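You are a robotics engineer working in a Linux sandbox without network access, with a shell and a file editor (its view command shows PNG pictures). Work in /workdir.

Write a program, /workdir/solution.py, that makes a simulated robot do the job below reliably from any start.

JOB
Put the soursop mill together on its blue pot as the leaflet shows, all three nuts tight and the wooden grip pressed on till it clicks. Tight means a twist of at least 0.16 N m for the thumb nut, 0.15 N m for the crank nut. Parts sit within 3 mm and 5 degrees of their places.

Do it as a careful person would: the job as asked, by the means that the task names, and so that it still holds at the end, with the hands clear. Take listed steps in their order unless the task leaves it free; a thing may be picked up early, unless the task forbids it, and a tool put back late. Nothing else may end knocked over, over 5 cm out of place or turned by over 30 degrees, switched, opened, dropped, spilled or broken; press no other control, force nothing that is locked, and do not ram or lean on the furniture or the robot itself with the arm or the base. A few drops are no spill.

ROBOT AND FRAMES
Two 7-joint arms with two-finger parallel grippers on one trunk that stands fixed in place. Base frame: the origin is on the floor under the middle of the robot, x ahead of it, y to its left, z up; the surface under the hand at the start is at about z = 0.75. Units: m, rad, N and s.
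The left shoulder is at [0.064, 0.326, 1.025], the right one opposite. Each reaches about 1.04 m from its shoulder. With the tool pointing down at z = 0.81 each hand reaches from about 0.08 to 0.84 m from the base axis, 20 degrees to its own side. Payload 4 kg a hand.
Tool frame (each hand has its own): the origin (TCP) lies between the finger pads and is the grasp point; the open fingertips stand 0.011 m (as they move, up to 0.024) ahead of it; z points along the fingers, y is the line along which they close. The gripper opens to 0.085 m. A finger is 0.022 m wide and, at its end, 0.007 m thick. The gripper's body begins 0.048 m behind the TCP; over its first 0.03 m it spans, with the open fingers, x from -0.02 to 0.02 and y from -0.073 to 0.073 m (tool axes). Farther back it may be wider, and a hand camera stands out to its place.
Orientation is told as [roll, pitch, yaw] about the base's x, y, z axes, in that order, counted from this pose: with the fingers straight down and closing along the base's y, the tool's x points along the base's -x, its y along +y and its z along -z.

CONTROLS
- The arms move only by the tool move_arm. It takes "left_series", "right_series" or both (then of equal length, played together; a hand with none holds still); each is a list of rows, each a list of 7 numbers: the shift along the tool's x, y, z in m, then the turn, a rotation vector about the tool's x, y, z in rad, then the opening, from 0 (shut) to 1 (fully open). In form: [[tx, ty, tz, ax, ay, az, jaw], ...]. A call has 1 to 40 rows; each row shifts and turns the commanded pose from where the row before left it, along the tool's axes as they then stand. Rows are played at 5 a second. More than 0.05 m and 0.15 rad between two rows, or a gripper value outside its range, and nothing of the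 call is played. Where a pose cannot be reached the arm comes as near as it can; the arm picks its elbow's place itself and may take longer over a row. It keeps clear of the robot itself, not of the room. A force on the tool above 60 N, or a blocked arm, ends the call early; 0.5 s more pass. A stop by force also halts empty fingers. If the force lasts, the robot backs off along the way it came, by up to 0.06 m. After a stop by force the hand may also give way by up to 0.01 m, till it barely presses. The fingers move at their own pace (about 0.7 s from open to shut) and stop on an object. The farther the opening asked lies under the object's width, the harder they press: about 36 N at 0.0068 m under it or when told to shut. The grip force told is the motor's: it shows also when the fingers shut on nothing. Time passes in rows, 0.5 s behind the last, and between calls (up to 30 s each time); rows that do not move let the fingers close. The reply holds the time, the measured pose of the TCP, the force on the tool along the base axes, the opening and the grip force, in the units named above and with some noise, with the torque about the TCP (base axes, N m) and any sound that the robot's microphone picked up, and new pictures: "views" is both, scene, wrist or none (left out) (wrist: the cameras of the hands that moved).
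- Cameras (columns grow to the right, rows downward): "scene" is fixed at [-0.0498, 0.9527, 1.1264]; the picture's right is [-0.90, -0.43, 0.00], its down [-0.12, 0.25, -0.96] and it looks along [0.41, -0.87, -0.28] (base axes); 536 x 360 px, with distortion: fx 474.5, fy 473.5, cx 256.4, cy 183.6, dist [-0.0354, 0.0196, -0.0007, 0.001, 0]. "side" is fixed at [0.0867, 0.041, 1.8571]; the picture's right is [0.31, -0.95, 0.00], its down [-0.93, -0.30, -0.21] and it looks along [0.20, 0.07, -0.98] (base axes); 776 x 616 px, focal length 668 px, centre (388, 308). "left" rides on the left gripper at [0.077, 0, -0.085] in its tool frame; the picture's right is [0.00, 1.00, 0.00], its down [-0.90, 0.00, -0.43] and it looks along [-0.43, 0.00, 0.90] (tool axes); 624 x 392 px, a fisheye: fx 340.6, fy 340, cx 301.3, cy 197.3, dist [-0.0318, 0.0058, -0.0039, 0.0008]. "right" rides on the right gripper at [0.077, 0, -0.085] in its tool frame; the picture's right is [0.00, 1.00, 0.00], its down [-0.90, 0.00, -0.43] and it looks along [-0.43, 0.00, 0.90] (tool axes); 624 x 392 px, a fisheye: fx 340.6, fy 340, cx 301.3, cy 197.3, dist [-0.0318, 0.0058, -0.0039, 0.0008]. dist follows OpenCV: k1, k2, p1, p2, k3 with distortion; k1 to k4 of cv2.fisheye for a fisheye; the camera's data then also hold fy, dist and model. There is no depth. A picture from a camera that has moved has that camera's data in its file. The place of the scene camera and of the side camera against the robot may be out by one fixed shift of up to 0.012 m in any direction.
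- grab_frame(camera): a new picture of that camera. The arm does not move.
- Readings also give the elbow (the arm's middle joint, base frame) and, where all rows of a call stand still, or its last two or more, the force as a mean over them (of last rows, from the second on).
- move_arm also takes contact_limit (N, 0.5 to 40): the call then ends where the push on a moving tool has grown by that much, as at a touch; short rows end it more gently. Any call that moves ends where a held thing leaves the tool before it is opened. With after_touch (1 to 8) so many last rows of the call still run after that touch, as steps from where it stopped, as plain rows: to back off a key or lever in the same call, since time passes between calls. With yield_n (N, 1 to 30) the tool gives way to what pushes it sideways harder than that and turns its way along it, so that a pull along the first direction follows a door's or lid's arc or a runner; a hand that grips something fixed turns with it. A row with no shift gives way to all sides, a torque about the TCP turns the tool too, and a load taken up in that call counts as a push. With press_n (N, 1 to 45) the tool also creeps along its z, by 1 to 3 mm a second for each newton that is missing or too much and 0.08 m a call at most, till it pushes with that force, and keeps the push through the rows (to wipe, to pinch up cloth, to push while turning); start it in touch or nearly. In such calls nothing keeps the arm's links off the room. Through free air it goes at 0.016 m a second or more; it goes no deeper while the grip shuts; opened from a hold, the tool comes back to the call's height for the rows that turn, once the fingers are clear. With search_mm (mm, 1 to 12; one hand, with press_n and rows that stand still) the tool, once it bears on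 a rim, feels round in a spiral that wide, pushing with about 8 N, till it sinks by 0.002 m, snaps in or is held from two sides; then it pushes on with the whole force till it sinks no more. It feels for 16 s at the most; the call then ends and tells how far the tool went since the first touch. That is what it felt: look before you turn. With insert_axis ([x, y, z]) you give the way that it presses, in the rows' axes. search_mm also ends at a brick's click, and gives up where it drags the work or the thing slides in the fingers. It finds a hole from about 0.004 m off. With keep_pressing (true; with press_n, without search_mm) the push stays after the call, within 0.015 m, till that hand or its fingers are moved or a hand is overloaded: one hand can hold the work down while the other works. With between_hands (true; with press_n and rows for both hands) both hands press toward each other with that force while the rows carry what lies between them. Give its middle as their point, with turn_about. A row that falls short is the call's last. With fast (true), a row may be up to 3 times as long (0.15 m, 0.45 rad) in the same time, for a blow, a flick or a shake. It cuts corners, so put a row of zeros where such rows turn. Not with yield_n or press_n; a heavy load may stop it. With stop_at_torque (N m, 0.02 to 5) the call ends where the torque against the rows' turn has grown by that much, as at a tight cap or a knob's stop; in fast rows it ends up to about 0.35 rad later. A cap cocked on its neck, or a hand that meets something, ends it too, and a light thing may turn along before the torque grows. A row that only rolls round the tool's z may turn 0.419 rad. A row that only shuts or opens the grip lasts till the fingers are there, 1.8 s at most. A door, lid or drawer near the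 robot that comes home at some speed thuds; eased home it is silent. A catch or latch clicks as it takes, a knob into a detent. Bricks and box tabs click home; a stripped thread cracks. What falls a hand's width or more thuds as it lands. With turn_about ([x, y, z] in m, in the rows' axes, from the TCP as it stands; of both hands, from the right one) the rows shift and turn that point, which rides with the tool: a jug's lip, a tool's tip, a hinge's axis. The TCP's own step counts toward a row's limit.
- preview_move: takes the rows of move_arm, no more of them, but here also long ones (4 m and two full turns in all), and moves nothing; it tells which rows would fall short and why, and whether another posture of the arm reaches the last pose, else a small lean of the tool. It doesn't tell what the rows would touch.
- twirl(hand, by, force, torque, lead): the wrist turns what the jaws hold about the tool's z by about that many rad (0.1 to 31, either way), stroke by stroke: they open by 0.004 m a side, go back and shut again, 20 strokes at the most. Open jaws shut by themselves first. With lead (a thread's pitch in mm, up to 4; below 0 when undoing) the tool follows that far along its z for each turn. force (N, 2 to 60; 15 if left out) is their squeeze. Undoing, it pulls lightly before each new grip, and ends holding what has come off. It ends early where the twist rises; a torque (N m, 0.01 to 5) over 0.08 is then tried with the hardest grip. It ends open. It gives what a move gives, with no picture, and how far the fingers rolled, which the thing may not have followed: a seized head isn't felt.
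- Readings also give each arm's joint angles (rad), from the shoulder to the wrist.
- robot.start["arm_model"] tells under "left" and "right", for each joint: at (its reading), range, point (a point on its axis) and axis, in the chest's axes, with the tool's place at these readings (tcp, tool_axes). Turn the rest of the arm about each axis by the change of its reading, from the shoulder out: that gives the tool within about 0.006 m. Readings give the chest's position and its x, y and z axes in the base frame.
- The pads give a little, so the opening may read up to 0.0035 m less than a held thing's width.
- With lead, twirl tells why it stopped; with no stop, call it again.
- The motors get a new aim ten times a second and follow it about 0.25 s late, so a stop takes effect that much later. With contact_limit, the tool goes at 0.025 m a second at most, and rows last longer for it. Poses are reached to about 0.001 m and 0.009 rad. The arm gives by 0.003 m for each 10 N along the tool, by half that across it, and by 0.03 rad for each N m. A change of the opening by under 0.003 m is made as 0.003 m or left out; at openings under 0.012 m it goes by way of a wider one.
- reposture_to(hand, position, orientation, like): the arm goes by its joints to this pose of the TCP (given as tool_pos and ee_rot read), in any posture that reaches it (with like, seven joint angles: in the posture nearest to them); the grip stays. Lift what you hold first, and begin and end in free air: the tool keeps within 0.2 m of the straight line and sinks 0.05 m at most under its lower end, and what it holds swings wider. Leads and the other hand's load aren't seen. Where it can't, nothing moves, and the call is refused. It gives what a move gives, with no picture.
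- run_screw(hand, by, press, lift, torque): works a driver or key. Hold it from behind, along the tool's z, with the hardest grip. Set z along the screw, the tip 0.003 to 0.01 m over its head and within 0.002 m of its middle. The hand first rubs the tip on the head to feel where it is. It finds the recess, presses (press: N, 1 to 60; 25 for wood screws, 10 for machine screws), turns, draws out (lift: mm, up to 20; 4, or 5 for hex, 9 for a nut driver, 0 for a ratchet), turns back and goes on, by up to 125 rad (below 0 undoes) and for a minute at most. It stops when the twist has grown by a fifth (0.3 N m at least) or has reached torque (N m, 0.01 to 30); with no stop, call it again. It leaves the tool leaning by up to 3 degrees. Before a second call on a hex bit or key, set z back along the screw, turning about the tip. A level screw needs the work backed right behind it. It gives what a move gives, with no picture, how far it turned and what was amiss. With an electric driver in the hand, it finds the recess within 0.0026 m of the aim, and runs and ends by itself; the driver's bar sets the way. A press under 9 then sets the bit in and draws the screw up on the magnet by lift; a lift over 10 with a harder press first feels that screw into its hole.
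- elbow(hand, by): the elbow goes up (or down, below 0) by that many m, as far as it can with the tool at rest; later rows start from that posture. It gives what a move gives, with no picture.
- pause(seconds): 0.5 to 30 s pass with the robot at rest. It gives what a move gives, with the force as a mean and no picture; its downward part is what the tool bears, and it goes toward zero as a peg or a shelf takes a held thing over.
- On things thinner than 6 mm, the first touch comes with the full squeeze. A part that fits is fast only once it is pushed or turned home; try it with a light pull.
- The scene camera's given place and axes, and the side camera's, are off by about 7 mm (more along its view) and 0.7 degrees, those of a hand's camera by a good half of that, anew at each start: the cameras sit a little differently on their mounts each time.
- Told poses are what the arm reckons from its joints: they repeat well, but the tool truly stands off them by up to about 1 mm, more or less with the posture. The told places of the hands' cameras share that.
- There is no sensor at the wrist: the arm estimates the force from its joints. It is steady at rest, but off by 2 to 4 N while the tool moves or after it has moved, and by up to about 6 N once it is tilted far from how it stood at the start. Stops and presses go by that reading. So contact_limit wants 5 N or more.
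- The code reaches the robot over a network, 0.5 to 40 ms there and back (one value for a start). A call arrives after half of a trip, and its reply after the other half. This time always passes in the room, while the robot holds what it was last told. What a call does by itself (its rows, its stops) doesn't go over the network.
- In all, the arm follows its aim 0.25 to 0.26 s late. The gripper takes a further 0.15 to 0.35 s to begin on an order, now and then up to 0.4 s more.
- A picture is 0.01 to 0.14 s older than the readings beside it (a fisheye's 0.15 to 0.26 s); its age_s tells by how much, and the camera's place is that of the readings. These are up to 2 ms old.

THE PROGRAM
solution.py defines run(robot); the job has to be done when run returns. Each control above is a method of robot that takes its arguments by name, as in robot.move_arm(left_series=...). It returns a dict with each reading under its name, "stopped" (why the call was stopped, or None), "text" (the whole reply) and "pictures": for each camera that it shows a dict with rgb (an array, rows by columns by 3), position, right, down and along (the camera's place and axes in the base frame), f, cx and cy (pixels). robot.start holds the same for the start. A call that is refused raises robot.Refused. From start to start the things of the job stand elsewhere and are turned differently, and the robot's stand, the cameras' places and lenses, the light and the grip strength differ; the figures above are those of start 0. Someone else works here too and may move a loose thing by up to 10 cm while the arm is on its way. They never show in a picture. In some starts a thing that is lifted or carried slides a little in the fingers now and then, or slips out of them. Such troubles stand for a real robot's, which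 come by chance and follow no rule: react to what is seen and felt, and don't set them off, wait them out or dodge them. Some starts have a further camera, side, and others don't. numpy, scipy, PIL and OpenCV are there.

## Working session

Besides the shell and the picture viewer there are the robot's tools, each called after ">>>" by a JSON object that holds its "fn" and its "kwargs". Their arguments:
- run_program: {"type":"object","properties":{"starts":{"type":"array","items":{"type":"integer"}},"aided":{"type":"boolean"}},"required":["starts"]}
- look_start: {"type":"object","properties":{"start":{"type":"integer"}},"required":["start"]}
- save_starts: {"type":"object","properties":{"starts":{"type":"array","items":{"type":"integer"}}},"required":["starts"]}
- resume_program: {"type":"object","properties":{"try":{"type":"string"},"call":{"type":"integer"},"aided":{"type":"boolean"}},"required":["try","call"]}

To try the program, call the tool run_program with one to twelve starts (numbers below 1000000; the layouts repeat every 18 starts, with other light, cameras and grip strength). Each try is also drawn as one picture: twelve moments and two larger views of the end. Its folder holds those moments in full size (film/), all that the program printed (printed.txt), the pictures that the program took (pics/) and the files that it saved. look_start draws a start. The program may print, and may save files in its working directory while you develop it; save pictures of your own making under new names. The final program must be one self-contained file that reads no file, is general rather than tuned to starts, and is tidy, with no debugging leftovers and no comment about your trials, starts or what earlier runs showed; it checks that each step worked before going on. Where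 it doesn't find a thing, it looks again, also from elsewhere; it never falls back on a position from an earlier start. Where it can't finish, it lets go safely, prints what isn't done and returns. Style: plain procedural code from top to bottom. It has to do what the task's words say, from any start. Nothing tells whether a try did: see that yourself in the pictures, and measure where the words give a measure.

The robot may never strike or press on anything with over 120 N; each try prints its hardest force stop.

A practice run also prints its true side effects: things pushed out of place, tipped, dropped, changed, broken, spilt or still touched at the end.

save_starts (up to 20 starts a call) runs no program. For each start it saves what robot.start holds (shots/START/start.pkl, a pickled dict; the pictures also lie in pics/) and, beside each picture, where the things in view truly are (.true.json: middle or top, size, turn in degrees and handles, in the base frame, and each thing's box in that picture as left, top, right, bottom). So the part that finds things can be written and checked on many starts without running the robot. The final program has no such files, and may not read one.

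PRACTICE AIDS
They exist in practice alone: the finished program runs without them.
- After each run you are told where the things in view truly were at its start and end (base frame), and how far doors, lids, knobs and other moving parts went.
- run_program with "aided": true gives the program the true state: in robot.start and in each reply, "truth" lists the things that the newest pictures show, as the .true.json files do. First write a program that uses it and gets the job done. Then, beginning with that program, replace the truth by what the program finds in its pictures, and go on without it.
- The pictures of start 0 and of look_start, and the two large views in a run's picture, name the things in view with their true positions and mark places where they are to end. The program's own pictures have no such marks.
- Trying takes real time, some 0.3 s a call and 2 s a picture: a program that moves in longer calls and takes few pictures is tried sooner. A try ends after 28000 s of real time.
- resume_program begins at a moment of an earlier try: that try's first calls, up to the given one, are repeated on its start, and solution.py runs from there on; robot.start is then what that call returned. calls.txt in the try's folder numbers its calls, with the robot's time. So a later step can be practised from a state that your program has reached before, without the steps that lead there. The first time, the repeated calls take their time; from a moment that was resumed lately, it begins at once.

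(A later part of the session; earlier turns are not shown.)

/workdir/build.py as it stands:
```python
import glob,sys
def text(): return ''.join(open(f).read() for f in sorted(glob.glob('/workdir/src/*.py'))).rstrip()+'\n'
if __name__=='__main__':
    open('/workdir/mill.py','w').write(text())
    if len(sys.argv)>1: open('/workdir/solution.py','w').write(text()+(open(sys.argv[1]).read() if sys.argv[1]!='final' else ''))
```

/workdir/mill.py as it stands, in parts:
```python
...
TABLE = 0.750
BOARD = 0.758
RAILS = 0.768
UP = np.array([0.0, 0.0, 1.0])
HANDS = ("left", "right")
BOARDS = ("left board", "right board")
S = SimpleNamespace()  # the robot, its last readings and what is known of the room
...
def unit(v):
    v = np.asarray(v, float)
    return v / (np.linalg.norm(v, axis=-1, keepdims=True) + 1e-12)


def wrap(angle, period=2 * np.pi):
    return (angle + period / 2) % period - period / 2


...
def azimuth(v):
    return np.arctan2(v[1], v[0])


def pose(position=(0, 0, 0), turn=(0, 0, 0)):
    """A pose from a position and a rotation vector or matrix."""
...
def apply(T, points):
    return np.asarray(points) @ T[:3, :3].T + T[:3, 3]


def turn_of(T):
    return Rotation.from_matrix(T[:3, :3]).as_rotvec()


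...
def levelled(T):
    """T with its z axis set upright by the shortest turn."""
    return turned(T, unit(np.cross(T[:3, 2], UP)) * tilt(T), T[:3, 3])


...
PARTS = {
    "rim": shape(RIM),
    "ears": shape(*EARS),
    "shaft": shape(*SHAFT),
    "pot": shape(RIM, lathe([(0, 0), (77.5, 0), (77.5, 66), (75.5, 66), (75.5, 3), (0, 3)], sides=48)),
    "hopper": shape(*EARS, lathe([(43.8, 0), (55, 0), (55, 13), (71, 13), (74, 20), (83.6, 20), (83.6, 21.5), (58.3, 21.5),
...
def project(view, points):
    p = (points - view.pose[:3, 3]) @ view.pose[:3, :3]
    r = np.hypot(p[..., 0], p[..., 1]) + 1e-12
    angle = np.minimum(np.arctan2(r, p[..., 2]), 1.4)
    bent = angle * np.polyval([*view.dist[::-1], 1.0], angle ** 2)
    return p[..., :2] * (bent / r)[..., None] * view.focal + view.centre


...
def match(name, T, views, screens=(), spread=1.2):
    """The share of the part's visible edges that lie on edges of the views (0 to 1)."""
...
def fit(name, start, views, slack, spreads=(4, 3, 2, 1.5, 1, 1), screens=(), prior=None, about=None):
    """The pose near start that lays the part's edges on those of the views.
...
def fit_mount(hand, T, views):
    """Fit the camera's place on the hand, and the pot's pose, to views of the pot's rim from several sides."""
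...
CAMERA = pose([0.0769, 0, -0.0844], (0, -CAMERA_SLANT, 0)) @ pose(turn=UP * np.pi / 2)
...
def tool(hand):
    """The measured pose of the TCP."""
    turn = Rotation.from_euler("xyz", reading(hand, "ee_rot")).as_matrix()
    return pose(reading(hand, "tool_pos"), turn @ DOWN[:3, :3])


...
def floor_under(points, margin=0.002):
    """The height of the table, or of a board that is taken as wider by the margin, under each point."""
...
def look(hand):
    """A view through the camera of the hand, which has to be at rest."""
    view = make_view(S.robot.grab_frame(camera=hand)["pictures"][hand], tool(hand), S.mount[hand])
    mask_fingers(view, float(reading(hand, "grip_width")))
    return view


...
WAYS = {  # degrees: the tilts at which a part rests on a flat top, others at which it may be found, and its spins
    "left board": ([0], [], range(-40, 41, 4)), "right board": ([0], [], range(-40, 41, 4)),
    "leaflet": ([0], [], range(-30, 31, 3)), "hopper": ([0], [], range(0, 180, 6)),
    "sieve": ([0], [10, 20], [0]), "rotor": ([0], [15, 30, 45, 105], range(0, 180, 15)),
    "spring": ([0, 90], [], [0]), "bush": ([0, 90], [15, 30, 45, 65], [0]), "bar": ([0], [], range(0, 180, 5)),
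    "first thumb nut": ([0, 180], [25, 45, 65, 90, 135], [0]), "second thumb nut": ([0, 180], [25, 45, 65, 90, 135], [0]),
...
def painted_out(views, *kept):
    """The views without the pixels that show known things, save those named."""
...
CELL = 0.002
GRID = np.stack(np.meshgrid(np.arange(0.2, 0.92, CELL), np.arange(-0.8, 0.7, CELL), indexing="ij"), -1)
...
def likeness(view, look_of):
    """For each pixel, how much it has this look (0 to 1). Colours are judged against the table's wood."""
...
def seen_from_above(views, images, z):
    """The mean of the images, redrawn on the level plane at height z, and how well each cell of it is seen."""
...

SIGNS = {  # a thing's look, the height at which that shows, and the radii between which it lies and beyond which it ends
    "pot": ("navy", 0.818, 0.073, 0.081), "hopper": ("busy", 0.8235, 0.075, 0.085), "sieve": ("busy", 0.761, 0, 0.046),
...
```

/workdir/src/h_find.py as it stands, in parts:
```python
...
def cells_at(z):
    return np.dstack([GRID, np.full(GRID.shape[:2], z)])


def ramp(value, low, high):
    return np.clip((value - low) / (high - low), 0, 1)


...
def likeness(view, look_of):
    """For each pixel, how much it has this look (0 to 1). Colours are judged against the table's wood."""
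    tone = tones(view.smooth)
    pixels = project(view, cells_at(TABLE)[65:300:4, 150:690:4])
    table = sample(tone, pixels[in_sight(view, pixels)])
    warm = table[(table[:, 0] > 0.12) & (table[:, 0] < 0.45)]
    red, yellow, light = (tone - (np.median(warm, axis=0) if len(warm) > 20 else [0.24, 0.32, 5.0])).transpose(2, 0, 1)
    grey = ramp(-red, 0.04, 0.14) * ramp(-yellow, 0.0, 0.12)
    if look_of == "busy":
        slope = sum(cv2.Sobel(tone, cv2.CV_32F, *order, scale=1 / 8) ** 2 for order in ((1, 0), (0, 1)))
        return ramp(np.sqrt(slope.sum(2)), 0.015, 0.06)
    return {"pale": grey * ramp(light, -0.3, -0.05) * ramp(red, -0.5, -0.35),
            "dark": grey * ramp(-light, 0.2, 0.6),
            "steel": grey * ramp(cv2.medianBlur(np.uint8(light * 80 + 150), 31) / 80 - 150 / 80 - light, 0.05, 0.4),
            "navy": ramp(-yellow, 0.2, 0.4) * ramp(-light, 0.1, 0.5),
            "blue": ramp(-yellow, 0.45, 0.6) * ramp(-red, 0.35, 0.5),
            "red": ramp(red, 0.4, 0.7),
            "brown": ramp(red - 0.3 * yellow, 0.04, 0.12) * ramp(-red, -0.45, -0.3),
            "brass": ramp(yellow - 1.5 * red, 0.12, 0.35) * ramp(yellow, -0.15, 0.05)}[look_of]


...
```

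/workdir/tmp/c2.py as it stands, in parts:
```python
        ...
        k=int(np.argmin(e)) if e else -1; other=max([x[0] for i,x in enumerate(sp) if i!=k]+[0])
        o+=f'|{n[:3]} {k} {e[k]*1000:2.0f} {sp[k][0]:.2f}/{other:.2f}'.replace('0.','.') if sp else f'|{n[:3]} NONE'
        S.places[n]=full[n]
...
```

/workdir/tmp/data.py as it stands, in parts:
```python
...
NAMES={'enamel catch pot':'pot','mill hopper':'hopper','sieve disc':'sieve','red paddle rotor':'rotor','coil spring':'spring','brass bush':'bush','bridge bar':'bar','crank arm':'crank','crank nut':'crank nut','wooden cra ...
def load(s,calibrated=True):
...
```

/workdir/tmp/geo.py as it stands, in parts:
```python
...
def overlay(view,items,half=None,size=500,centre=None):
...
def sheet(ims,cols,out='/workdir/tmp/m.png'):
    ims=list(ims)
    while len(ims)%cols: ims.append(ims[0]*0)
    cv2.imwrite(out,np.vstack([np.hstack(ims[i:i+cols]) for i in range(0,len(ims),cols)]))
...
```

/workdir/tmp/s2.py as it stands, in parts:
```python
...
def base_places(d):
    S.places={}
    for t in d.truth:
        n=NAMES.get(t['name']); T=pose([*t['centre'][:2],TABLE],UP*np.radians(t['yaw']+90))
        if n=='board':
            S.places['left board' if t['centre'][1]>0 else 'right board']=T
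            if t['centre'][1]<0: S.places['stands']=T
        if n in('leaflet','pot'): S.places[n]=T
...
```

View /workdir/tmp/m.png

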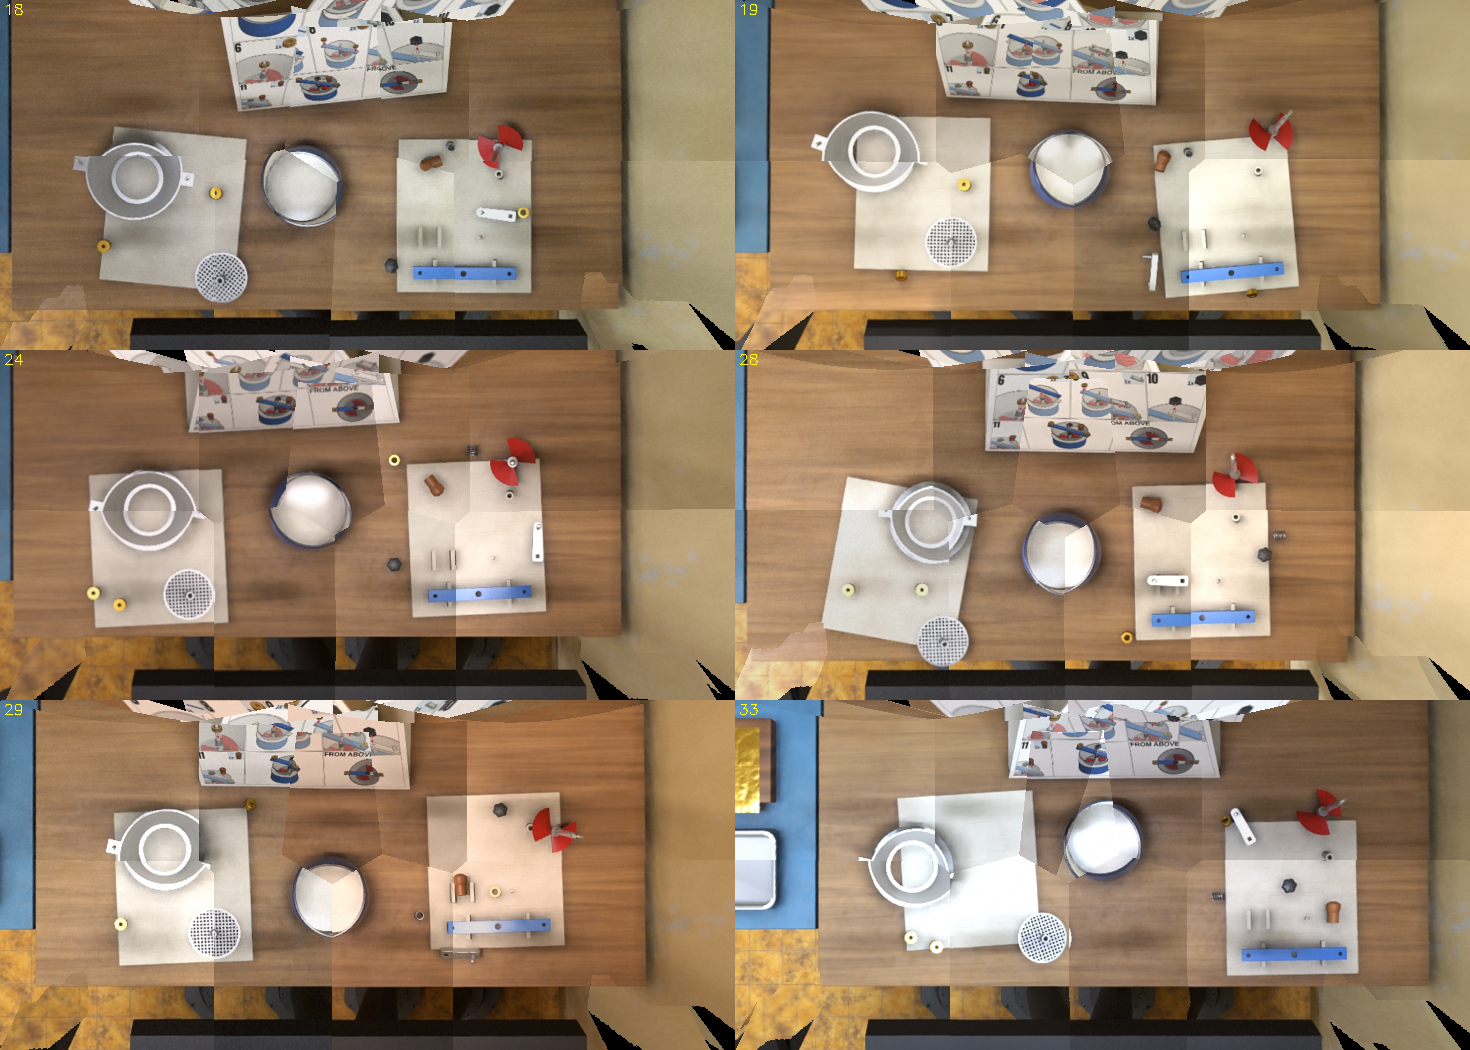

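```bash
cd /workdir/runs/002_start0/pics && python3 -c "
import cv2,numpy as np
ims=[cv2.imread(f) for f in ['003_left.png','007_left.png','010_left.png','014_left.png','017_left.png','021_left.png']]
cv2.imwrite('/workdir/tmp/m.png',np.vstack([np.hstack(ims[i:i+2]) for i in (0,2,4)]))
ims=[cv2.imread(f) for f in ['026_right.png','029_right.png','033_right.png','036_right.png','039_right.png','043_right.png']]
cv2.imwrite('/workdir/tmp/m2.png',np.vstack([np.hstack(ims[i:i+2]) for i in (0,2,4)]))
"
```

```text
(no output)
```

View /workdir/tmp/m2.png

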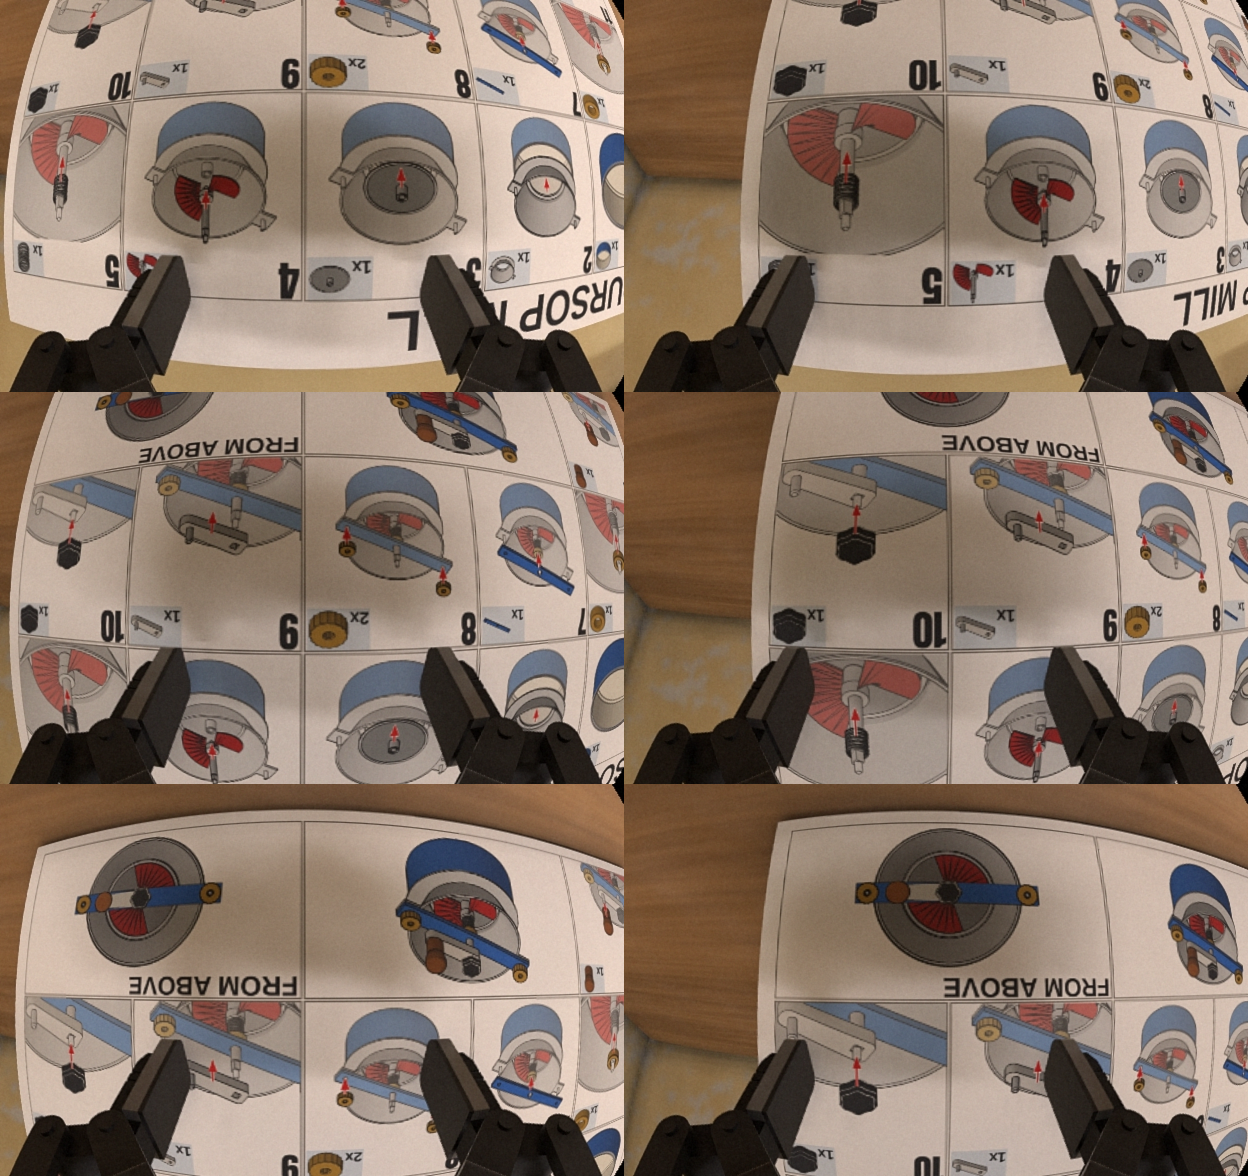

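```bash
cd /workdir && python3 - <<'E'
import re
p='src/h_find.py'; s=open(p).read()
i=s.index('SIGNS = {')
s=s[:i]+'''def contrast(value, seen, outline):
    """For each cell, by how much the value is greater inside an outline laid on it than just around that."""
    means = []
    for kernel in (outline <= 0, (outline > 0) & (outline < 0.012)):
        total, weight = (cv2.filter2D(image, -1, kernel / kernel.sum(), borderType=0) for image in (value * seen, seen))
        means.append(total / (0.2 + 0.8 * weight))
    return cv2.GaussianBlur(means[0] - 0.7 * means[1], (0, 0), 1)


SIGNS = {  # a thing's look, the height at which that shows, and its outline: a ring's radii or an oblong's half sides
    "pot": ("navy", 0.818, "ring", 0.073, 0.081), "leaflet": ("pale", TABLE, "oblong", 0.012, 0.21),
    "left board": ("pale", BOARD, "oblong", 0.154, 0.134), "right board": ("pale", BOARD, "oblong", 0.154, 0.134),
    "hopper": ("busy", 0.8235, "ring", 0.075, 0.085), "sieve": ("busy", 0.761, "ring", 0, 0.046),
    "rotor": ("red", 0.768, "ring", 0, 0.045), "bar": ("blue", 0.772, "oblong", 0.1, 0.012),
    "grip": ("brown", 0.771, "ring", 0, 0.016), "crank nut": ("dark", 0.769, "ring", 0, 0.013),
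    "first thumb nut": ("brass", 0.769, "ring", 0, 0.012), "second thumb nut": ("brass", 0.769, "ring", 0, 0.012),
    "bush": ("brass", 0.763, "ring", 0, 0.011), "crank": ("busy", 0.767, "oblong", 0.04, 0.012),
    "spring": ("steel", 0.767, "ring", 0, 0.009),
}


def likely_spots(name, views, where):
    """(score, pose) of the places, the likeliest first, at which the views show something with the thing's look."""
    look_of, z, form, a, b = SIGNS[name]
    value, seen = seen_from_above(views, [likeness(view, look_of) for view in views], z)
    half = round(np.hypot(a, b) / CELL) + 7
    x, y = np.mgrid[-half:half + 1, -half:half + 1] * CELL
    if form == "ring":
        yaws, outlines = [0], [np.maximum(a - np.hypot(x, y), np.hypot(x, y) - b)]
    else:
        yaws = np.radians([spin for spin in WAYS[name][2] if spin < 180])
        outlines = [np.maximum(abs(x * c + y * s) - a, abs(y * c - x * s) - b) for c, s, _ in map(heading, yaws)]
    scores = np.array([contrast(value, seen, outline) for outline in outlines]) * where
    score = scores.max(0)
    peaks = (score == ndimage.maximum_filter(score, int(max(a, b, 0.02) / CELL) | 1)) & (score > max(0.02, 0.3 * score.max()))
    return [(score[i, j], pose([*GRID[i, j], z], UP * yaws[scores[:, i, j].argmax()]))
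            for i, j in sorted(np.argwhere(peaks), key=lambda ij: -score[tuple(ij)])]


'''
open(p,'w').write(s)
E
python3 build.py && cd tmp && cat > r1.py <<'E'
from s2 import *
import mill
def truths(d):
    nuts=['first thumb nut','second thumb nut']; C={}
    for t in d.truth:
        n=NAMES.get(t['name']); n=nuts.pop(0) if n=='thumb nut' else ('left board' if t['centre'][1]>0 else 'right board') if n=='board' else n; C[n]=t
    return C
def err(T,t): return f"{(T[:2,3]-t['centre'][:2])*1000} {np.degrees(wrap(azimuth(T[:3,0])-np.radians(t['yaw']),np.pi/2)):.1f}"
if __name__=='__main__':
  np.set_printoptions(precision=1)
  for s in map(int,sys.argv[1:]):
    d=load(s,False); C=truths(d); S.places={}; V=d.survey['left']+d.survey['right']; t0=time.time(); x,y=GRID.transpose(2,0,1)
    P=likely_spots('pot',V,(x>0.28)&(x<0.8)&(abs(y)<0.35))[0][1]; P[2,3]=TABLE; o=f'{s} pot {err(P,C["pot"])[:-4]}'
    for h in HANDS:
        S.mount={h:np.eye(4)}
        T,M0=fit_mount(h,P,d.cal[h]); S.mount[h]=M0
        T,M=fit_mount(h,T,d.cal[h]+d.survey[h]); 
        b=f'{h} board'; side=1 if h=='left' else -1
        sc,B=likely_spots(b,d.survey[h],side*(y-T[1,3])>0.12)[0]; B[2,3]=TABLE
        B=fit(b,B,d.survey[h],[.01,.01,.0001,.0001,.0001,.1],(6,5,4,3,2,1.5,1)); S.places[b]=B
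        o+=f'\n   {h} {err(T,C["pot"])[:-4]} M {M0[:3,3]*1000} {np.degrees(turn_of(M0))} -> {M[:3,3]*1000} {np.degrees(turn_of(M))} rim {min(match("rim",T,[v]) for v in d.cal[h]):.2f} B {sc:.2f} {err(B,C[b])} m {match(b,B,d.survey[h]):.2f}'
    sc,L=likely_spots('leaflet',V,(x>T[0,3]+0.09)&(abs(y-T[1,3])<0.25))[0]; L=L@pose([0.085,0,0])
    print(o,f'\n   L {sc:.2f}',err(L,C['leaflet']),f'{time.time()-t0:.1f}s',flush=True)
E
export OMP_NUM_THREADS=1; (python3 r1.py 18 19 20 21 22 23 24 25 26 > o_a.txt 2>&1 &) ; python3 r1.py 27 28 29 30 31 32 33 34 35 > o_b.txt 2>&1; sleep 5; cat o_a.txt o_b.txt
```

```text
18 pot [ 0. -3.]
   left [1.2 0.4] M [ 0.1 -9.   3.3] [-0.3 -0.1 -0.3] -> [ 0.  -8.5  3.2] [-0.1 -0.1 -0. ] rim 0.67 B 0.68 [ 0.9 -0.3] 0.1 m 0.47
   right [-0.2  0.2] M [-0.2  1.   0.9] [-0.6  0.1 -0.4] -> [2.  2.2 0.7] [-0.2 -0.5 -0. ] rim 0.68 B 0.79 [-0.4  1.9] -0.3 m 0.62 
   L 0.54 [ 0.5 -4.1] 0.0 10.4s
19 pot [ 0. -1.] 
   left [-0.6  0.2]  M [ 2.7 -0.7  9.4] [-0.5  0.3  0.4] -> [1.8 0.7 9. ] [-0.1  0.6  0.2] rim 0.64 B 0.78 [-0.1 -0.4] -0.3 m 0.60
   right [-1.2 -0. ]  M [-0.7 -0.7 -0.7] [-0.4  0.1  0.5] -> [-0.1  1.1 -1.1] [ 0.1 -0.   0.4] rim 0.66 B 0.82 [0.3 2.4] 0.2 m 0.62 
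   L 0.54 [-0.1  4.6] -1.0 10.2s
Traceback (most recent call last):
  File "/workdir/tmp/r1.py", line 23, in <module>
    print(o,f'\n   L {sc:.2f}',err(L,C['leaflet']),f'{time.time()-t0:.1f}s',flush=True)
                                     ~^^^^^^^^^^^
KeyError: 'leaflet'
27 pot [5. 0.] 
   left [ 0.7 -0.5]  M [-4.2  0.9 -4.7] [-0.1  0.4 -0.3] -> [-3.7  1.2 -4.8] [ 0.   0.2 -0. ] rim 0.69 B 0.76 [-0.8 -0.5] -0.3 m 0.51
   right [ 0.9 -0. ]  M [6.9 0.9 0.8] [-0.3 -1.5  1.9] -> [2.3 1.3 0.4] [-0.2 -0.2 -0.4] rim 0.44 B 0.81 [0.8 2. ] -0.0 m 0.56 
   L 0.50 [-0.5 -2.9] -1.0 10.4s
28 pot [4. 4.] 
   left [0.1 0.5]  M [-1.5 -0.5 -8. ] [-0.6  0.2  0.2] -> [-1.6  0.5 -8.3] [-0.4  0.2  0.2] rim 0.66 B 0.71 [-0.1 -1.1] -0.3 m 0.54
   right [-0.1  1.5]  M [2.6 0.5 7. ] [-0.2 -0.2  0.4] -> [1.6 1.5 6.7] [ 0.1  0.1 -0.5] rim 0.63 B 0.80 [0.1 2.6] -0.0 m 0.60 
   L 0.54 [0. 1.] 0.0 7.4s
29 pot [4. 1.] -
   left [-0.2 -0.8] - M [-1.3  0.1  1.6] [-0.8  0.4 -0.4] -> [-1.3  1.5  1.2] [-0.4  0.4 -0. ] rim 0.71 B 0.78 [ 0.7 -0.7] 0.1 m 0.60
   right [-1.1  0.3] - M [-3.9  0.6  5.2] [-0.4  0.4 -0.1] -> [-2.2  2.1  4.8] [-0.  -0.1  0. ] rim 0.71 B 0.61 [-0.2  2. ] -0.1 m 0.68 
   L 0.49 [0. 1.] 1.0 7.4s
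30 pot [-3.  3.] 
   left [-0.2 -0. ]  M [ 3.7 -2.   4.3] [ 0.1 -0.2  0.5] -> [ 2.5 -1.6  4.1] [0.2 0.1 0.2] rim 0.70 B 0.73 [-0.7 -0.3] 0.3 m 0.53
   right [-0.5  0.4]  M [ 3.4 -2.5  6.5] [-0.4  0.3  0.5] -> [ 4.1 -2.1  6.4] [-0.3  0.1  0.3] rim 0.69 B 0.78 [0.1 1.8] 0.6 m 0.61 
   L 0.52 [-1.1 -0.6] 1.0 8.3s
31 pot [3. 0.] 
   left [ 0.6 -0.2]  M [ 2.4 -0.8  9.4] [-0.6 -0.3  0.1] -> [ 1.7 -0.4  9.3] [-0.5 -0.1 -0.2] rim 0.70 B 0.74 [-0.7 -0.7] -0.5 m 0.50
   right [-0.6  0.3]  M [-6.3 -2.  10.6] [-0.4  0.   0. ] -> [-5.  -1.7 10.5] [-0.4 -0.3  0. ] rim 0.70 B 0.72 [-1.5  2.4] 0.4 m 0.65 
   L 0.51 [-1.  3.] 0.0 10.1s
32 pot [ 6. -1.] -
   left [-0.7  0.6] - M [-1.9 -1.5 -6.3] [-0.8 -0.3  0.5] -> [-2.4  0.2 -6.7] [-0.4 -0.1  0.3] rim 0.67 B 0.77 [-2.1 -0.5] 0.2 m 0.56
   right [0.4 0.6] - M [ 3.1  1.3 -7.9] [-0.4 -0.2  0.4] -> [ 3.1  3.  -8.3] [ 0.1 -0.2  0. ] rim 0.66 B 0.76 [0.2 2.1] -0.1 m 0.58 
   L 0.52 [-0.1 -0.4] 1.0 9.0s
33 pot [3. 6.]
   left [-0.1 -0.1] M [ 1.1  1.4 -1.7] [-0.6  0.3 -0.3] -> [ 1.4  3.  -2. ] [-0.3  0.3 -0. ] rim 0.69 B 0.77 [ 0. -1.] -0.4 m 0.60
   right [-0.4  0.4] M [-4.9  0.4 -1.5] [-0.7 -0.  -0. ] -> [-3.1  1.9 -1.9] [-0.3 -0.5  0.1] rim 0.67 B 0.80 [0.5 2.3] -0.1 m 0.66 
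   L 0.53 [ 0. -3.] 0.0 8.9s
Traceback (most recent call last):
  File "/workdir/tmp/r1.py", line 23, in <module>
    print(o,f'\n   L {sc:.2f}',err(L,C['leaflet']),f'{time.time()-t0:.1f}s',flush=True)
                                     ~^^^^^^^^^^^
KeyError: 'leaflet'
```

```bash
cd /workdir/tmp && cat > r2.py <<'E'
from r1 import *
np.set_printoptions(precision=2)
out=[]
for s in map(int,sys.argv[1:]):
    d=load(s,False); C=truths(d); gt=pickle.load(open(f'gt{s}.pkl','rb')); base_places(d); P=S.places['pot']
    for h in HANDS:
        S.mount={h:np.eye(4)}
        T,M0=fit_mount(h,P,d.cal[h]); S.mount[h]=M0
        T,M=fit_mount(h,T,d.cal[h]+d.survey[h])
        S.mount[h]=np.eye(4); T2,M2=fit_mount(h,P,d.cal[h]+d.survey[h])
        for n,(m,G) in gt.items():
            t=C[n]; c=np.array(t['centre'])
            V=[v for v in d.close if v.hand==h and v.of==NAMES[t['name']] and np.linalg.norm(project(v,c)-v.centre)<40]
            if not V or m<0.35 or t['tilt']>0.5 or n in('hopper','rotor','crank','bar'): continue
            z=min((TABLE,BOARD,RAILS),key=lambda z:abs(z-G[2,3])); G=levelled(G); G[2,3]=z
            for v in V:
                row=[s,h,n]
                for mm in (M0,M,M2):
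                    v.pose=v.tool@CAMERA@mm; F=fit(n,G,[v],[.01,.01,1e-5,1e-5,1e-5,.1],(3,2,1.5,1,1)); e=(apply(F,PARTS[n].middle)-c)*1000
                    a=unit(v.tool[:3,0]*[1,1,0]); row.append([e@a,e@np.cross(UP,a)])
                out.append(row)
pickle.dump(out,open(f'r2_{sys.argv[1]}.pkl','wb'))
E
export OMP_NUM_THREADS=1; (python3 r2.py 18 19 20 21 22 23 24 25 26 > o_a.txt 2>&1 &) ; python3 r2.py 27 28 29 30 31 32 33 34 35 > o_b.txt 2>&1; sleep 8; cat o_a.txt o_b.txt; python3 - <<'E'
import pickle,numpy as np
np.set_printoptions(precision=2,suppress=True,linewidth=200)
R=pickle.load(open('/workdir/tmp/r2_18.pkl','rb'))+pickle.load(open('/workdir/tmp/r2_27.pkl','rb'))
for n in sorted({r[2] for r in R}):
    A=np.array([r[3:] for r in R if r[2]==n and r[0]!=27]); print(n,len(A),'mean',A.mean(0).ravel(),'std',A.std(0).ravel())
for s in range(18,36):
  print(s,*[np.array([r[3:] for r in R if r[0]==s and r[1]==h] or np.zeros((1,3,2))).mean(0).ravel() for h in('left','right')])
E
```

```text
bush 26 mean [ 0.3   0.33 -0.14  0.   -0.14 -0.  ] std [0.55 0.48 0.56 0.47 0.55 0.47]
crank nut 22 mean [-0.17  0.27 -0.62 -0.03 -0.62 -0.03] std [0.64 0.6  0.63 0.6  0.63 0.6 ]
first thumb nut 26 mean [ 0.37  0.13 -0.04  0.19 -0.04  0.2 ] std [0.58 0.58 0.67 0.55 0.67 0.55]
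second thumb nut 26 mean [0.5  0.13 0.05 0.16 0.06 0.17] std [0.48 0.47 0.53 0.48 0.53 0.47]
sieve 30 mean [-0.51  0.17 -0.58  0.17 -0.58  0.17] std [0.54 0.58 0.57 0.57 0.56 0.57]
spring 27 mean [-0.01  0.28 -0.44 -0.06 -0.44 -0.06] std [0.56 0.56 0.56 0.53 0.56 0.53]
18 [0.28 0.19 0.19 0.25 0.19 0.24] [-0.13  0.73 -0.48  0.17 -0.48  0.17]
19 [-0.11  0.18 -0.37  0.26 -0.37  0.26] [ 0.    0.38 -0.52  0.21 -0.52  0.21]
20 [-0.05  0.09 -0.5   0.14 -0.5   0.13] [ 0.23 -0.01 -0.22 -0.49 -0.21 -0.5 ]
21 [ 0.16  0.6  -0.12  0.34 -0.12  0.34] [-0.16  0.56 -0.84  0.04 -0.83  0.04]
22 [-0.1   0.28 -0.41  0.3  -0.4   0.29] [-0.17 -0.07 -0.49 -0.04 -0.49 -0.05]
23 [0.48 0.48 0.16 0.61 0.14 0.6 ] [ 0.14  0.24 -0.46 -0.33 -0.46 -0.33]
24 [-0.14 -0.07 -0.42 -0.22 -0.43 -0.22] [ 0.02  0.06 -0.55 -0.14 -0.55 -0.14]
25 [-0.34  0.37 -0.98  0.47 -0.98  0.47] [-1.02  0.04 -1.45 -0.29 -1.44 -0.28]
26 [0.63 0.08 0.21 0.18 0.21 0.18] [ 0.27  0.54 -0.13  0.2  -0.14  0.19]
27 [ 0.37  0.01  0.3  -0.04  0.3  -0.04] [-0.24 -1.12 -0.23 -0.53 -0.23 -0.53]
28 [-0.06 -0.01 -0.31 -0.03 -0.31 -0.03] [ 0.79 -0.03  0.38  0.14  0.39  0.14]
29 [ 0.26 -0.27 -0.05 -0.24 -0.05 -0.25] [ 0.06  0.9  -0.45  0.44 -0.45  0.43]
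30 [ 0.04 -0.05 -0.08  0.14 -0.07  0.14] [-0.02  0.07 -0.16 -0.16 -0.16 -0.16]
31 [0.43 0.17 0.34 0.29 0.34 0.29] [-0.19  0.64 -0.31  0.26 -0.31  0.26]
32 [-1.1  -0.25 -1.39 -0.18 -1.38 -0.18] [0.55 0.22 0.01 0.2  0.02 0.2 ]
33 [ 0.7  -0.1   0.17 -0.13  0.17 -0.13] [-0.25 -0.14 -0.68 -0.58 -0.68 -0.57]
34 [ 0.11  0.17 -0.14  0.26 -0.13  0.26] [-0.25  0.07 -0.68 -0.28 -0.69 -0.28]
35 [0.46 0.17 0.21 0.2  0.21 0.2 ] [ 0.47  0.15 -0.09 -0.2  -0.08 -0.2 ]
```

```bash
cd /workdir/tmp && cat > r3.py <<'E'
from r1 import *
d=load(27,False); base_places(d); P=S.places['pot']; h='right'; S.mount={h:np.eye(4)}; T,M=fit_mount(h,P,d.cal[h]+d.survey[h])
print([round(match('rim',T,[v]),2) for v in d.cal[h]+d.survey[h]])
for v in d.cal[h]: print(v.n,(fit('rim',T,[v],[.01,.01,1e-5,1e-5,1e-5,1e-5],(6,4,3,2,1,1))[:3,3]-T[:3,3])*1000, (v.rec['aim'][:3,3]-v.tool[:3,3])*1000)
sheet([overlay(v,[(PARTS['rim'],T)],size=480) for v in d.cal[h]],3)
E
OMP_NUM_THREADS=1 python3 r3.py; head -30 ../runs/01[345]_start27/log.txt | cut -c1-250
```

```text
[np.float64(0.56), np.float64(0.63), np.float64(0.65), np.float64(0.58), np.float64(0.44), np.float64(0.58), np.float64(0.36), np.float64(0.23), np.float64(0.52), np.float64(0.46)]
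22 [-0.682 -0.287 -0.   ] [-0.3   -0.398 -0.196]
25 [ 0.474 -0.122  0.   ] [-0.6   -0.494 -0.487]
28 [-0.118  0.429  0.   ] [ 0.   0.  -0.1]
31 [-0.518 -0.036 -0.   ] [0. 0. 0.]
34 [ 1.163 -0.253  0.   ] [ 0.3 -0.3  0.1]
[7] survey right
[10] survey right
[13] survey right
[16] survey right
[19] survey right
[34] cal right 0.604224522755303 [380.    41.9  750.04] tilt 0.0@0 yaw 157.0 [6.85 0.88 0.76] [ -5.35 -25.82  33.8 ]
[37] close red paddle rotor True
[37] TROUBLE no clear way for the right hand to [ 0.43 -0.41  0.93]
[40] close coil spring True
[43] close coil spring True
[46] close brass bush True
[52] close brass bush True
[55] close bridge bar True
[58] close bridge bar True
[61] close crank arm True
[64] close crank arm True
[67] close crank nut True
[70] close crank nut True
[73] close wooden crank grip True
[76] close wooden crank grip True
[81] survey left
[84] survey left
[87] survey left
[90] survey left
[93] survey left
[108] cal left 0.7000630428655568 [379.65  41.51 749.93] tilt 0.0@0 yaw 157.0 [-4.26  0.89 -4.68] [-1.2   6.6  -6.47]
[111] close mill hopper True
[114] close mill hopper True
[117] close sieve disc True
[120] close sieve disc True
```

View /workdir/tmp/m.png

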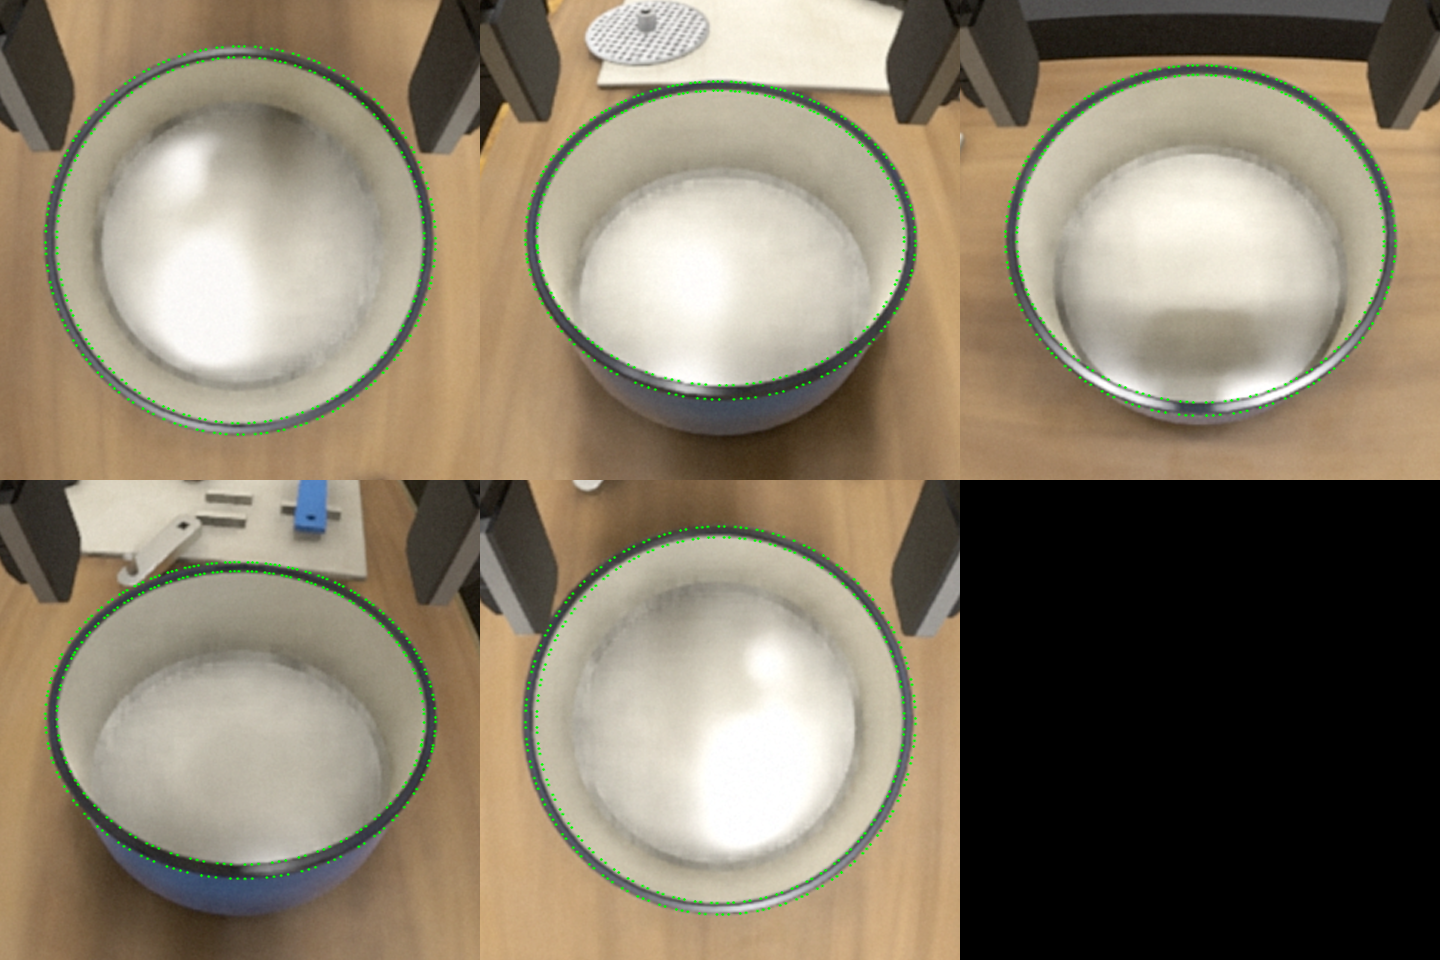

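```bash
cd /workdir/tmp && cat > c3.py <<'E'
from r1 import *
def prepare(s):
    d=load(s); base_places(d); P=S.places['pot']
    for h in HANDS:
        S.mount={h:np.eye(4)}; T,M=fit_mount(h,P,d.cal[h]+d.survey[h])
        for v in d.close:
            if v.hand==h: v.pose=v.tool@CAMERA@M
    full=dict(S.places); gt=pickle.load(open(f'gt{s}.pkl','rb')); C=truths(d)
    for n,t in C.items():
        if n in gt and gt[n][0]>0.3 and np.linalg.norm(apply(gt[n][1],PARTS[n].middle)-t['centre'])<0.006: full[n]=gt[n][1]
        elif n not in full and n in PARTS: full[n]=pose(t['centre']-PARTS[n].middle)
    return d,C,full
if __name__=='__main__':
  ims=[]
  for s in map(int,sys.argv[2:]):
    d,C,full=prepare(s); V=d.survey['left']+d.survey['right']; o=f'{s}'
    front=min(C[b]['centre'][0] for b in BOARDS)-0.2
    where=(GRID[...,0]>front)&(GRID[...,0]<0.78)&(GRID[...,1]>C['right board']['centre'][1]-0.26)&(GRID[...,1]<C['left board']['centre'][1]+0.24)
    for n in ['crank','spring']:
        S.places={k:v for k,v in full.items() if k not in (n,'spring')}
        W=painted_out(V); sp=likely_spots(n,W,where); e=[np.linalg.norm(p[:2,3]-C[n]['centre'][:2]) for _,p in sp]
        k=int(np.argmin(e)) if e else -1; other=max([x[0] for i,x in enumerate(sp) if i!=k]+[0])
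        o+=f'|{n[:3]} {k} {e[k]*1000:2.0f} {sp[k][0]:.2f}/{other:.2f}'.replace('0.','.') if sp else f'|{n[:3]} NONE'
        if n==sys.argv[1]:
            val,seen=seen_from_above(W,[likeness(v,SIGNS[n][0]) for v in W],SIGNS[n][1]); im=np.uint8(np.dstack([val*255+(1-seen)*90*(val<.6),val*255,val*255]))
            for i,(sc,p) in enumerate(sp[:6]): c=(int((p[1,3]+0.8)/CELL),int((p[0,3]-0.2)/CELL)); cv2.circle(im,c,12,(0,255,0) if i==k else (0,0,255),1)
            ims.append(im[:280,100:700][::-1,::-1].copy())
    print(o,flush=True)
  if ims: sheet(ims,2)
E
export OMP_NUM_THREADS=1; (python3 c3.py none 26 27 28 29 30 31 32 33 34 35 > o_a.txt 2>&1 &) ; python3 c3.py spring 18 19 20 21 22 23 24 25 > o_b.txt 2>&1; sleep 12; cat o_b.txt o_a.txt
```

```text
18|cra 26  6 .31/.54|spr 0  1 .64/.54
19|cra 27 16 .34/.54|spr 0  0 .74/.53
20|cra 17 17 .31/.58|spr 0  1 .54/.49
21|cra 20 33 .27/.57|spr 0  1 .66/.49
22|cra 8 25 .36/.50|spr 3  0 .42/.49
23|cra 32  2 .29/.54|spr 0  0 .72/.44
24|cra 19  2 .32/.56|spr 5  7 .36/.49
25|cra 11 31 .34/.58|spr 3  2 .47/.51
26|cra 8  7 .34/.58|spr 2  1 .42/.57
27|cra 21 25 .34/.52|spr 0  0 .55/.52
28|cra 27 20 .31/.50|spr 13 18 .22/.55
29|cra 6  1 .38/.55|spr 1  1 .41/.42
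30|cra 24  0 .27/.56|spr 0  1 .71/.48
31|cra 8 13 .35/.52|spr 4  4 .49/.59
32|cra 3 32 .44/.49|spr 0  1 .47/.34
33|cra 5 22 .44/.51|spr 4  4 .45/.52
34|cra 8  9 .38/.53|spr 0  0 .57/.45
35|cra 16  1 .30/.56|spr 0  0 .71/.48
```

View /workdir/tmp/m.png

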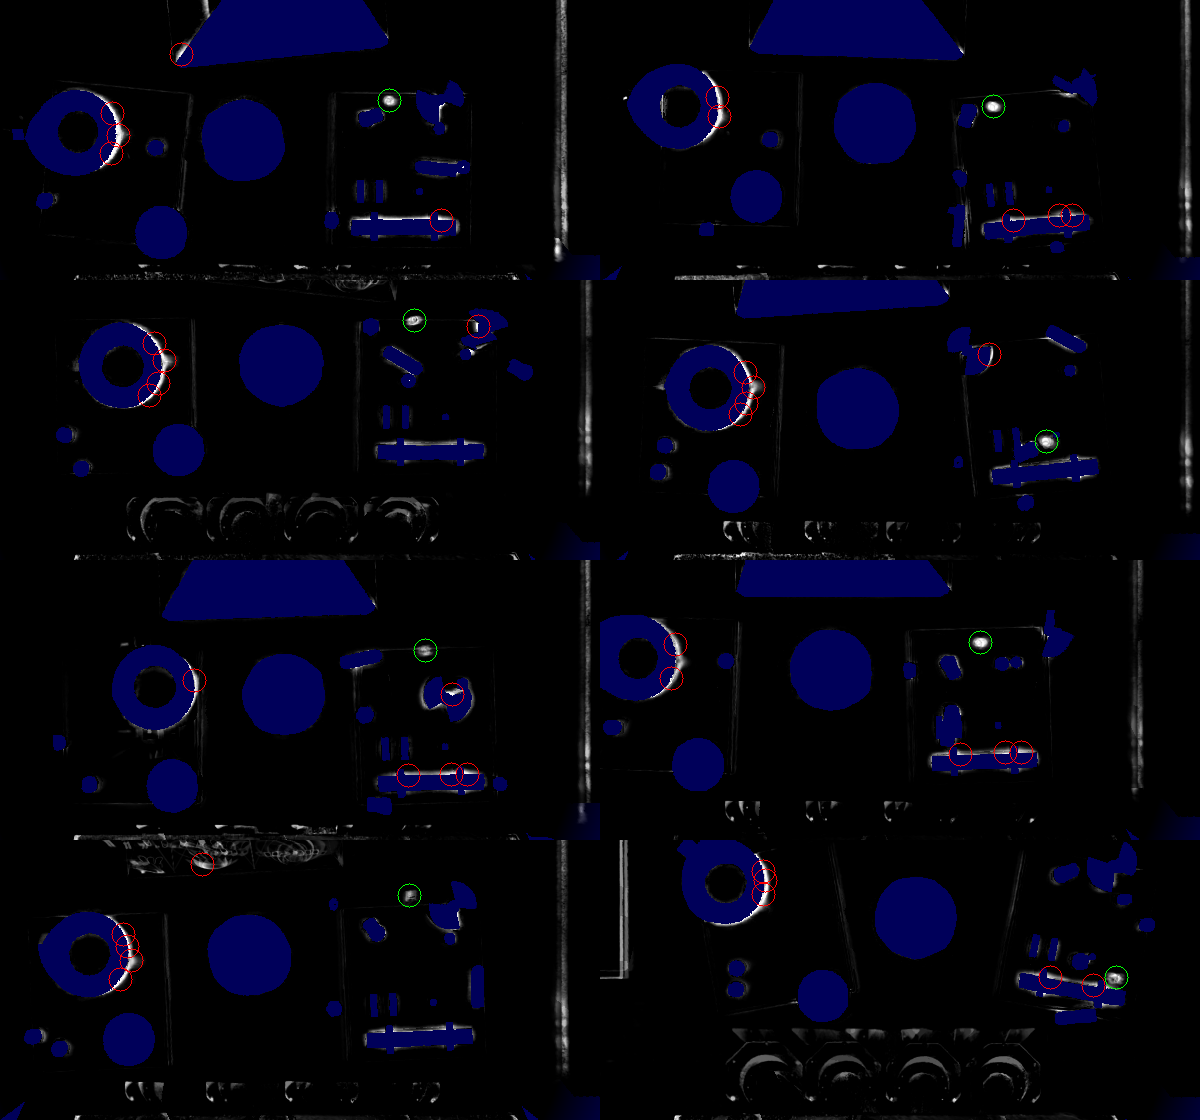

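```bash
cd /workdir && python3 - <<'E'
p='src/h_find.py'; s=open(p).read()
s=s.replace('''    if look_of == "busy":
        slope = sum(cv2.Sobel(tone, cv2.CV_32F, *order, scale=1 / 8) ** 2 for order in ((1, 0), (0, 1)))
        return ramp(np.sqrt(slope.sum(2)), 0.015, 0.06)
    return {"pale": grey * ramp(light, -0.3, -0.05) * ramp(red, -0.5, -0.35),
''','''    slope = np.sqrt(sum(cv2.Sobel(tone, cv2.CV_32F, *order, scale=1 / 8) ** 2 for order in ((1, 0), (0, 1))).sum(2))
    shade = cv2.medianBlur(np.uint8(np.clip(light * 80 + 150, 0, 255)), 31) / 80 - 150 / 80 - light
    return {"busy": ramp(slope, 0.015, 0.06),
            "pale": grey * ramp(light, -0.3, -0.05) * ramp(red, -0.5, -0.35),
''')
s=s.replace('''grey * ramp(cv2.medianBlur(np.uint8(light * 80 + 150), 31) / 80 - 150 / 80 - light, 0.05, 0.4),''','''grey * ramp(shade, 0.0, 0.3) * ramp(cv2.blur(slope, (3, 3)), 0.02, 0.08),''')
s=s.replace('''    half = round(np.hypot(a, b) / CELL) + 7
''','''    if look_of == "busy":
        cells = cells_at(z).reshape(-1, 3)
        seen *= (floor_under(cells, -0.009) == floor_under(cells, 0.012)).reshape(seen.shape)
    half = round(np.hypot(a, b) / CELL) + 7
''')
open(p,'w').write(s)
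E
python3 build.py; cd tmp; sed -i 's/else \[\],\$//' c3.py
export OMP_NUM_THREADS=1; (python3 c3.py none 26 27 28 29 30 31 32 33 34 35 > o_a.txt 2>&1 &) ; python3 c3.py crank 18 19 20 21 22 23 24 25 > o_b.txt 2>&1; sleep 14; cat o_b.txt o_a.txt
```

```text
18|cra 26  6 .31/.54|spr 0  1 .66/.55
19|cra 23  6 .37/.54|spr 0  0 .73/.49
20|cra 13 17 .31/.58|spr 0  1 .60/.50
21|cra 8 26 .32/.57|spr 0  1 .64/.51
22|cra 2 32 .40/.44|spr 0  2 .49/.44
23|cra 26  2 .29/.54|spr 0  0 .72/.45
24|cra 25 11 .30/.56|spr 3  7 .42/.52
25|cra 9  6 .31/.58|spr 0  2 .52/.52
26|cra 8  7 .34/.58|spr 1  1 .50/.55
27|cra 11  1 .40/.57|spr 0  0 .57/.52
28|cra 24 20 .31/.50|spr 6  6 .27/.48
29|cra 5  1 .42/.55|spr 0  1 .44/.42
30|cra 18  0 .27/.58|spr 0  1 .69/.50
31|cra 7 21 .35/.54|spr 1  2 .53/.53
32|cra 4 17 .33/.51|spr 0  1 .55/.37
33|cra 2 22 .49/.51|spr 2  4 .50/.51
34|cra 7  9 .37/.58|spr 0  0 .61/.45
35|cra 10  1 .30/.56|spr 0  0 .67/.49
```

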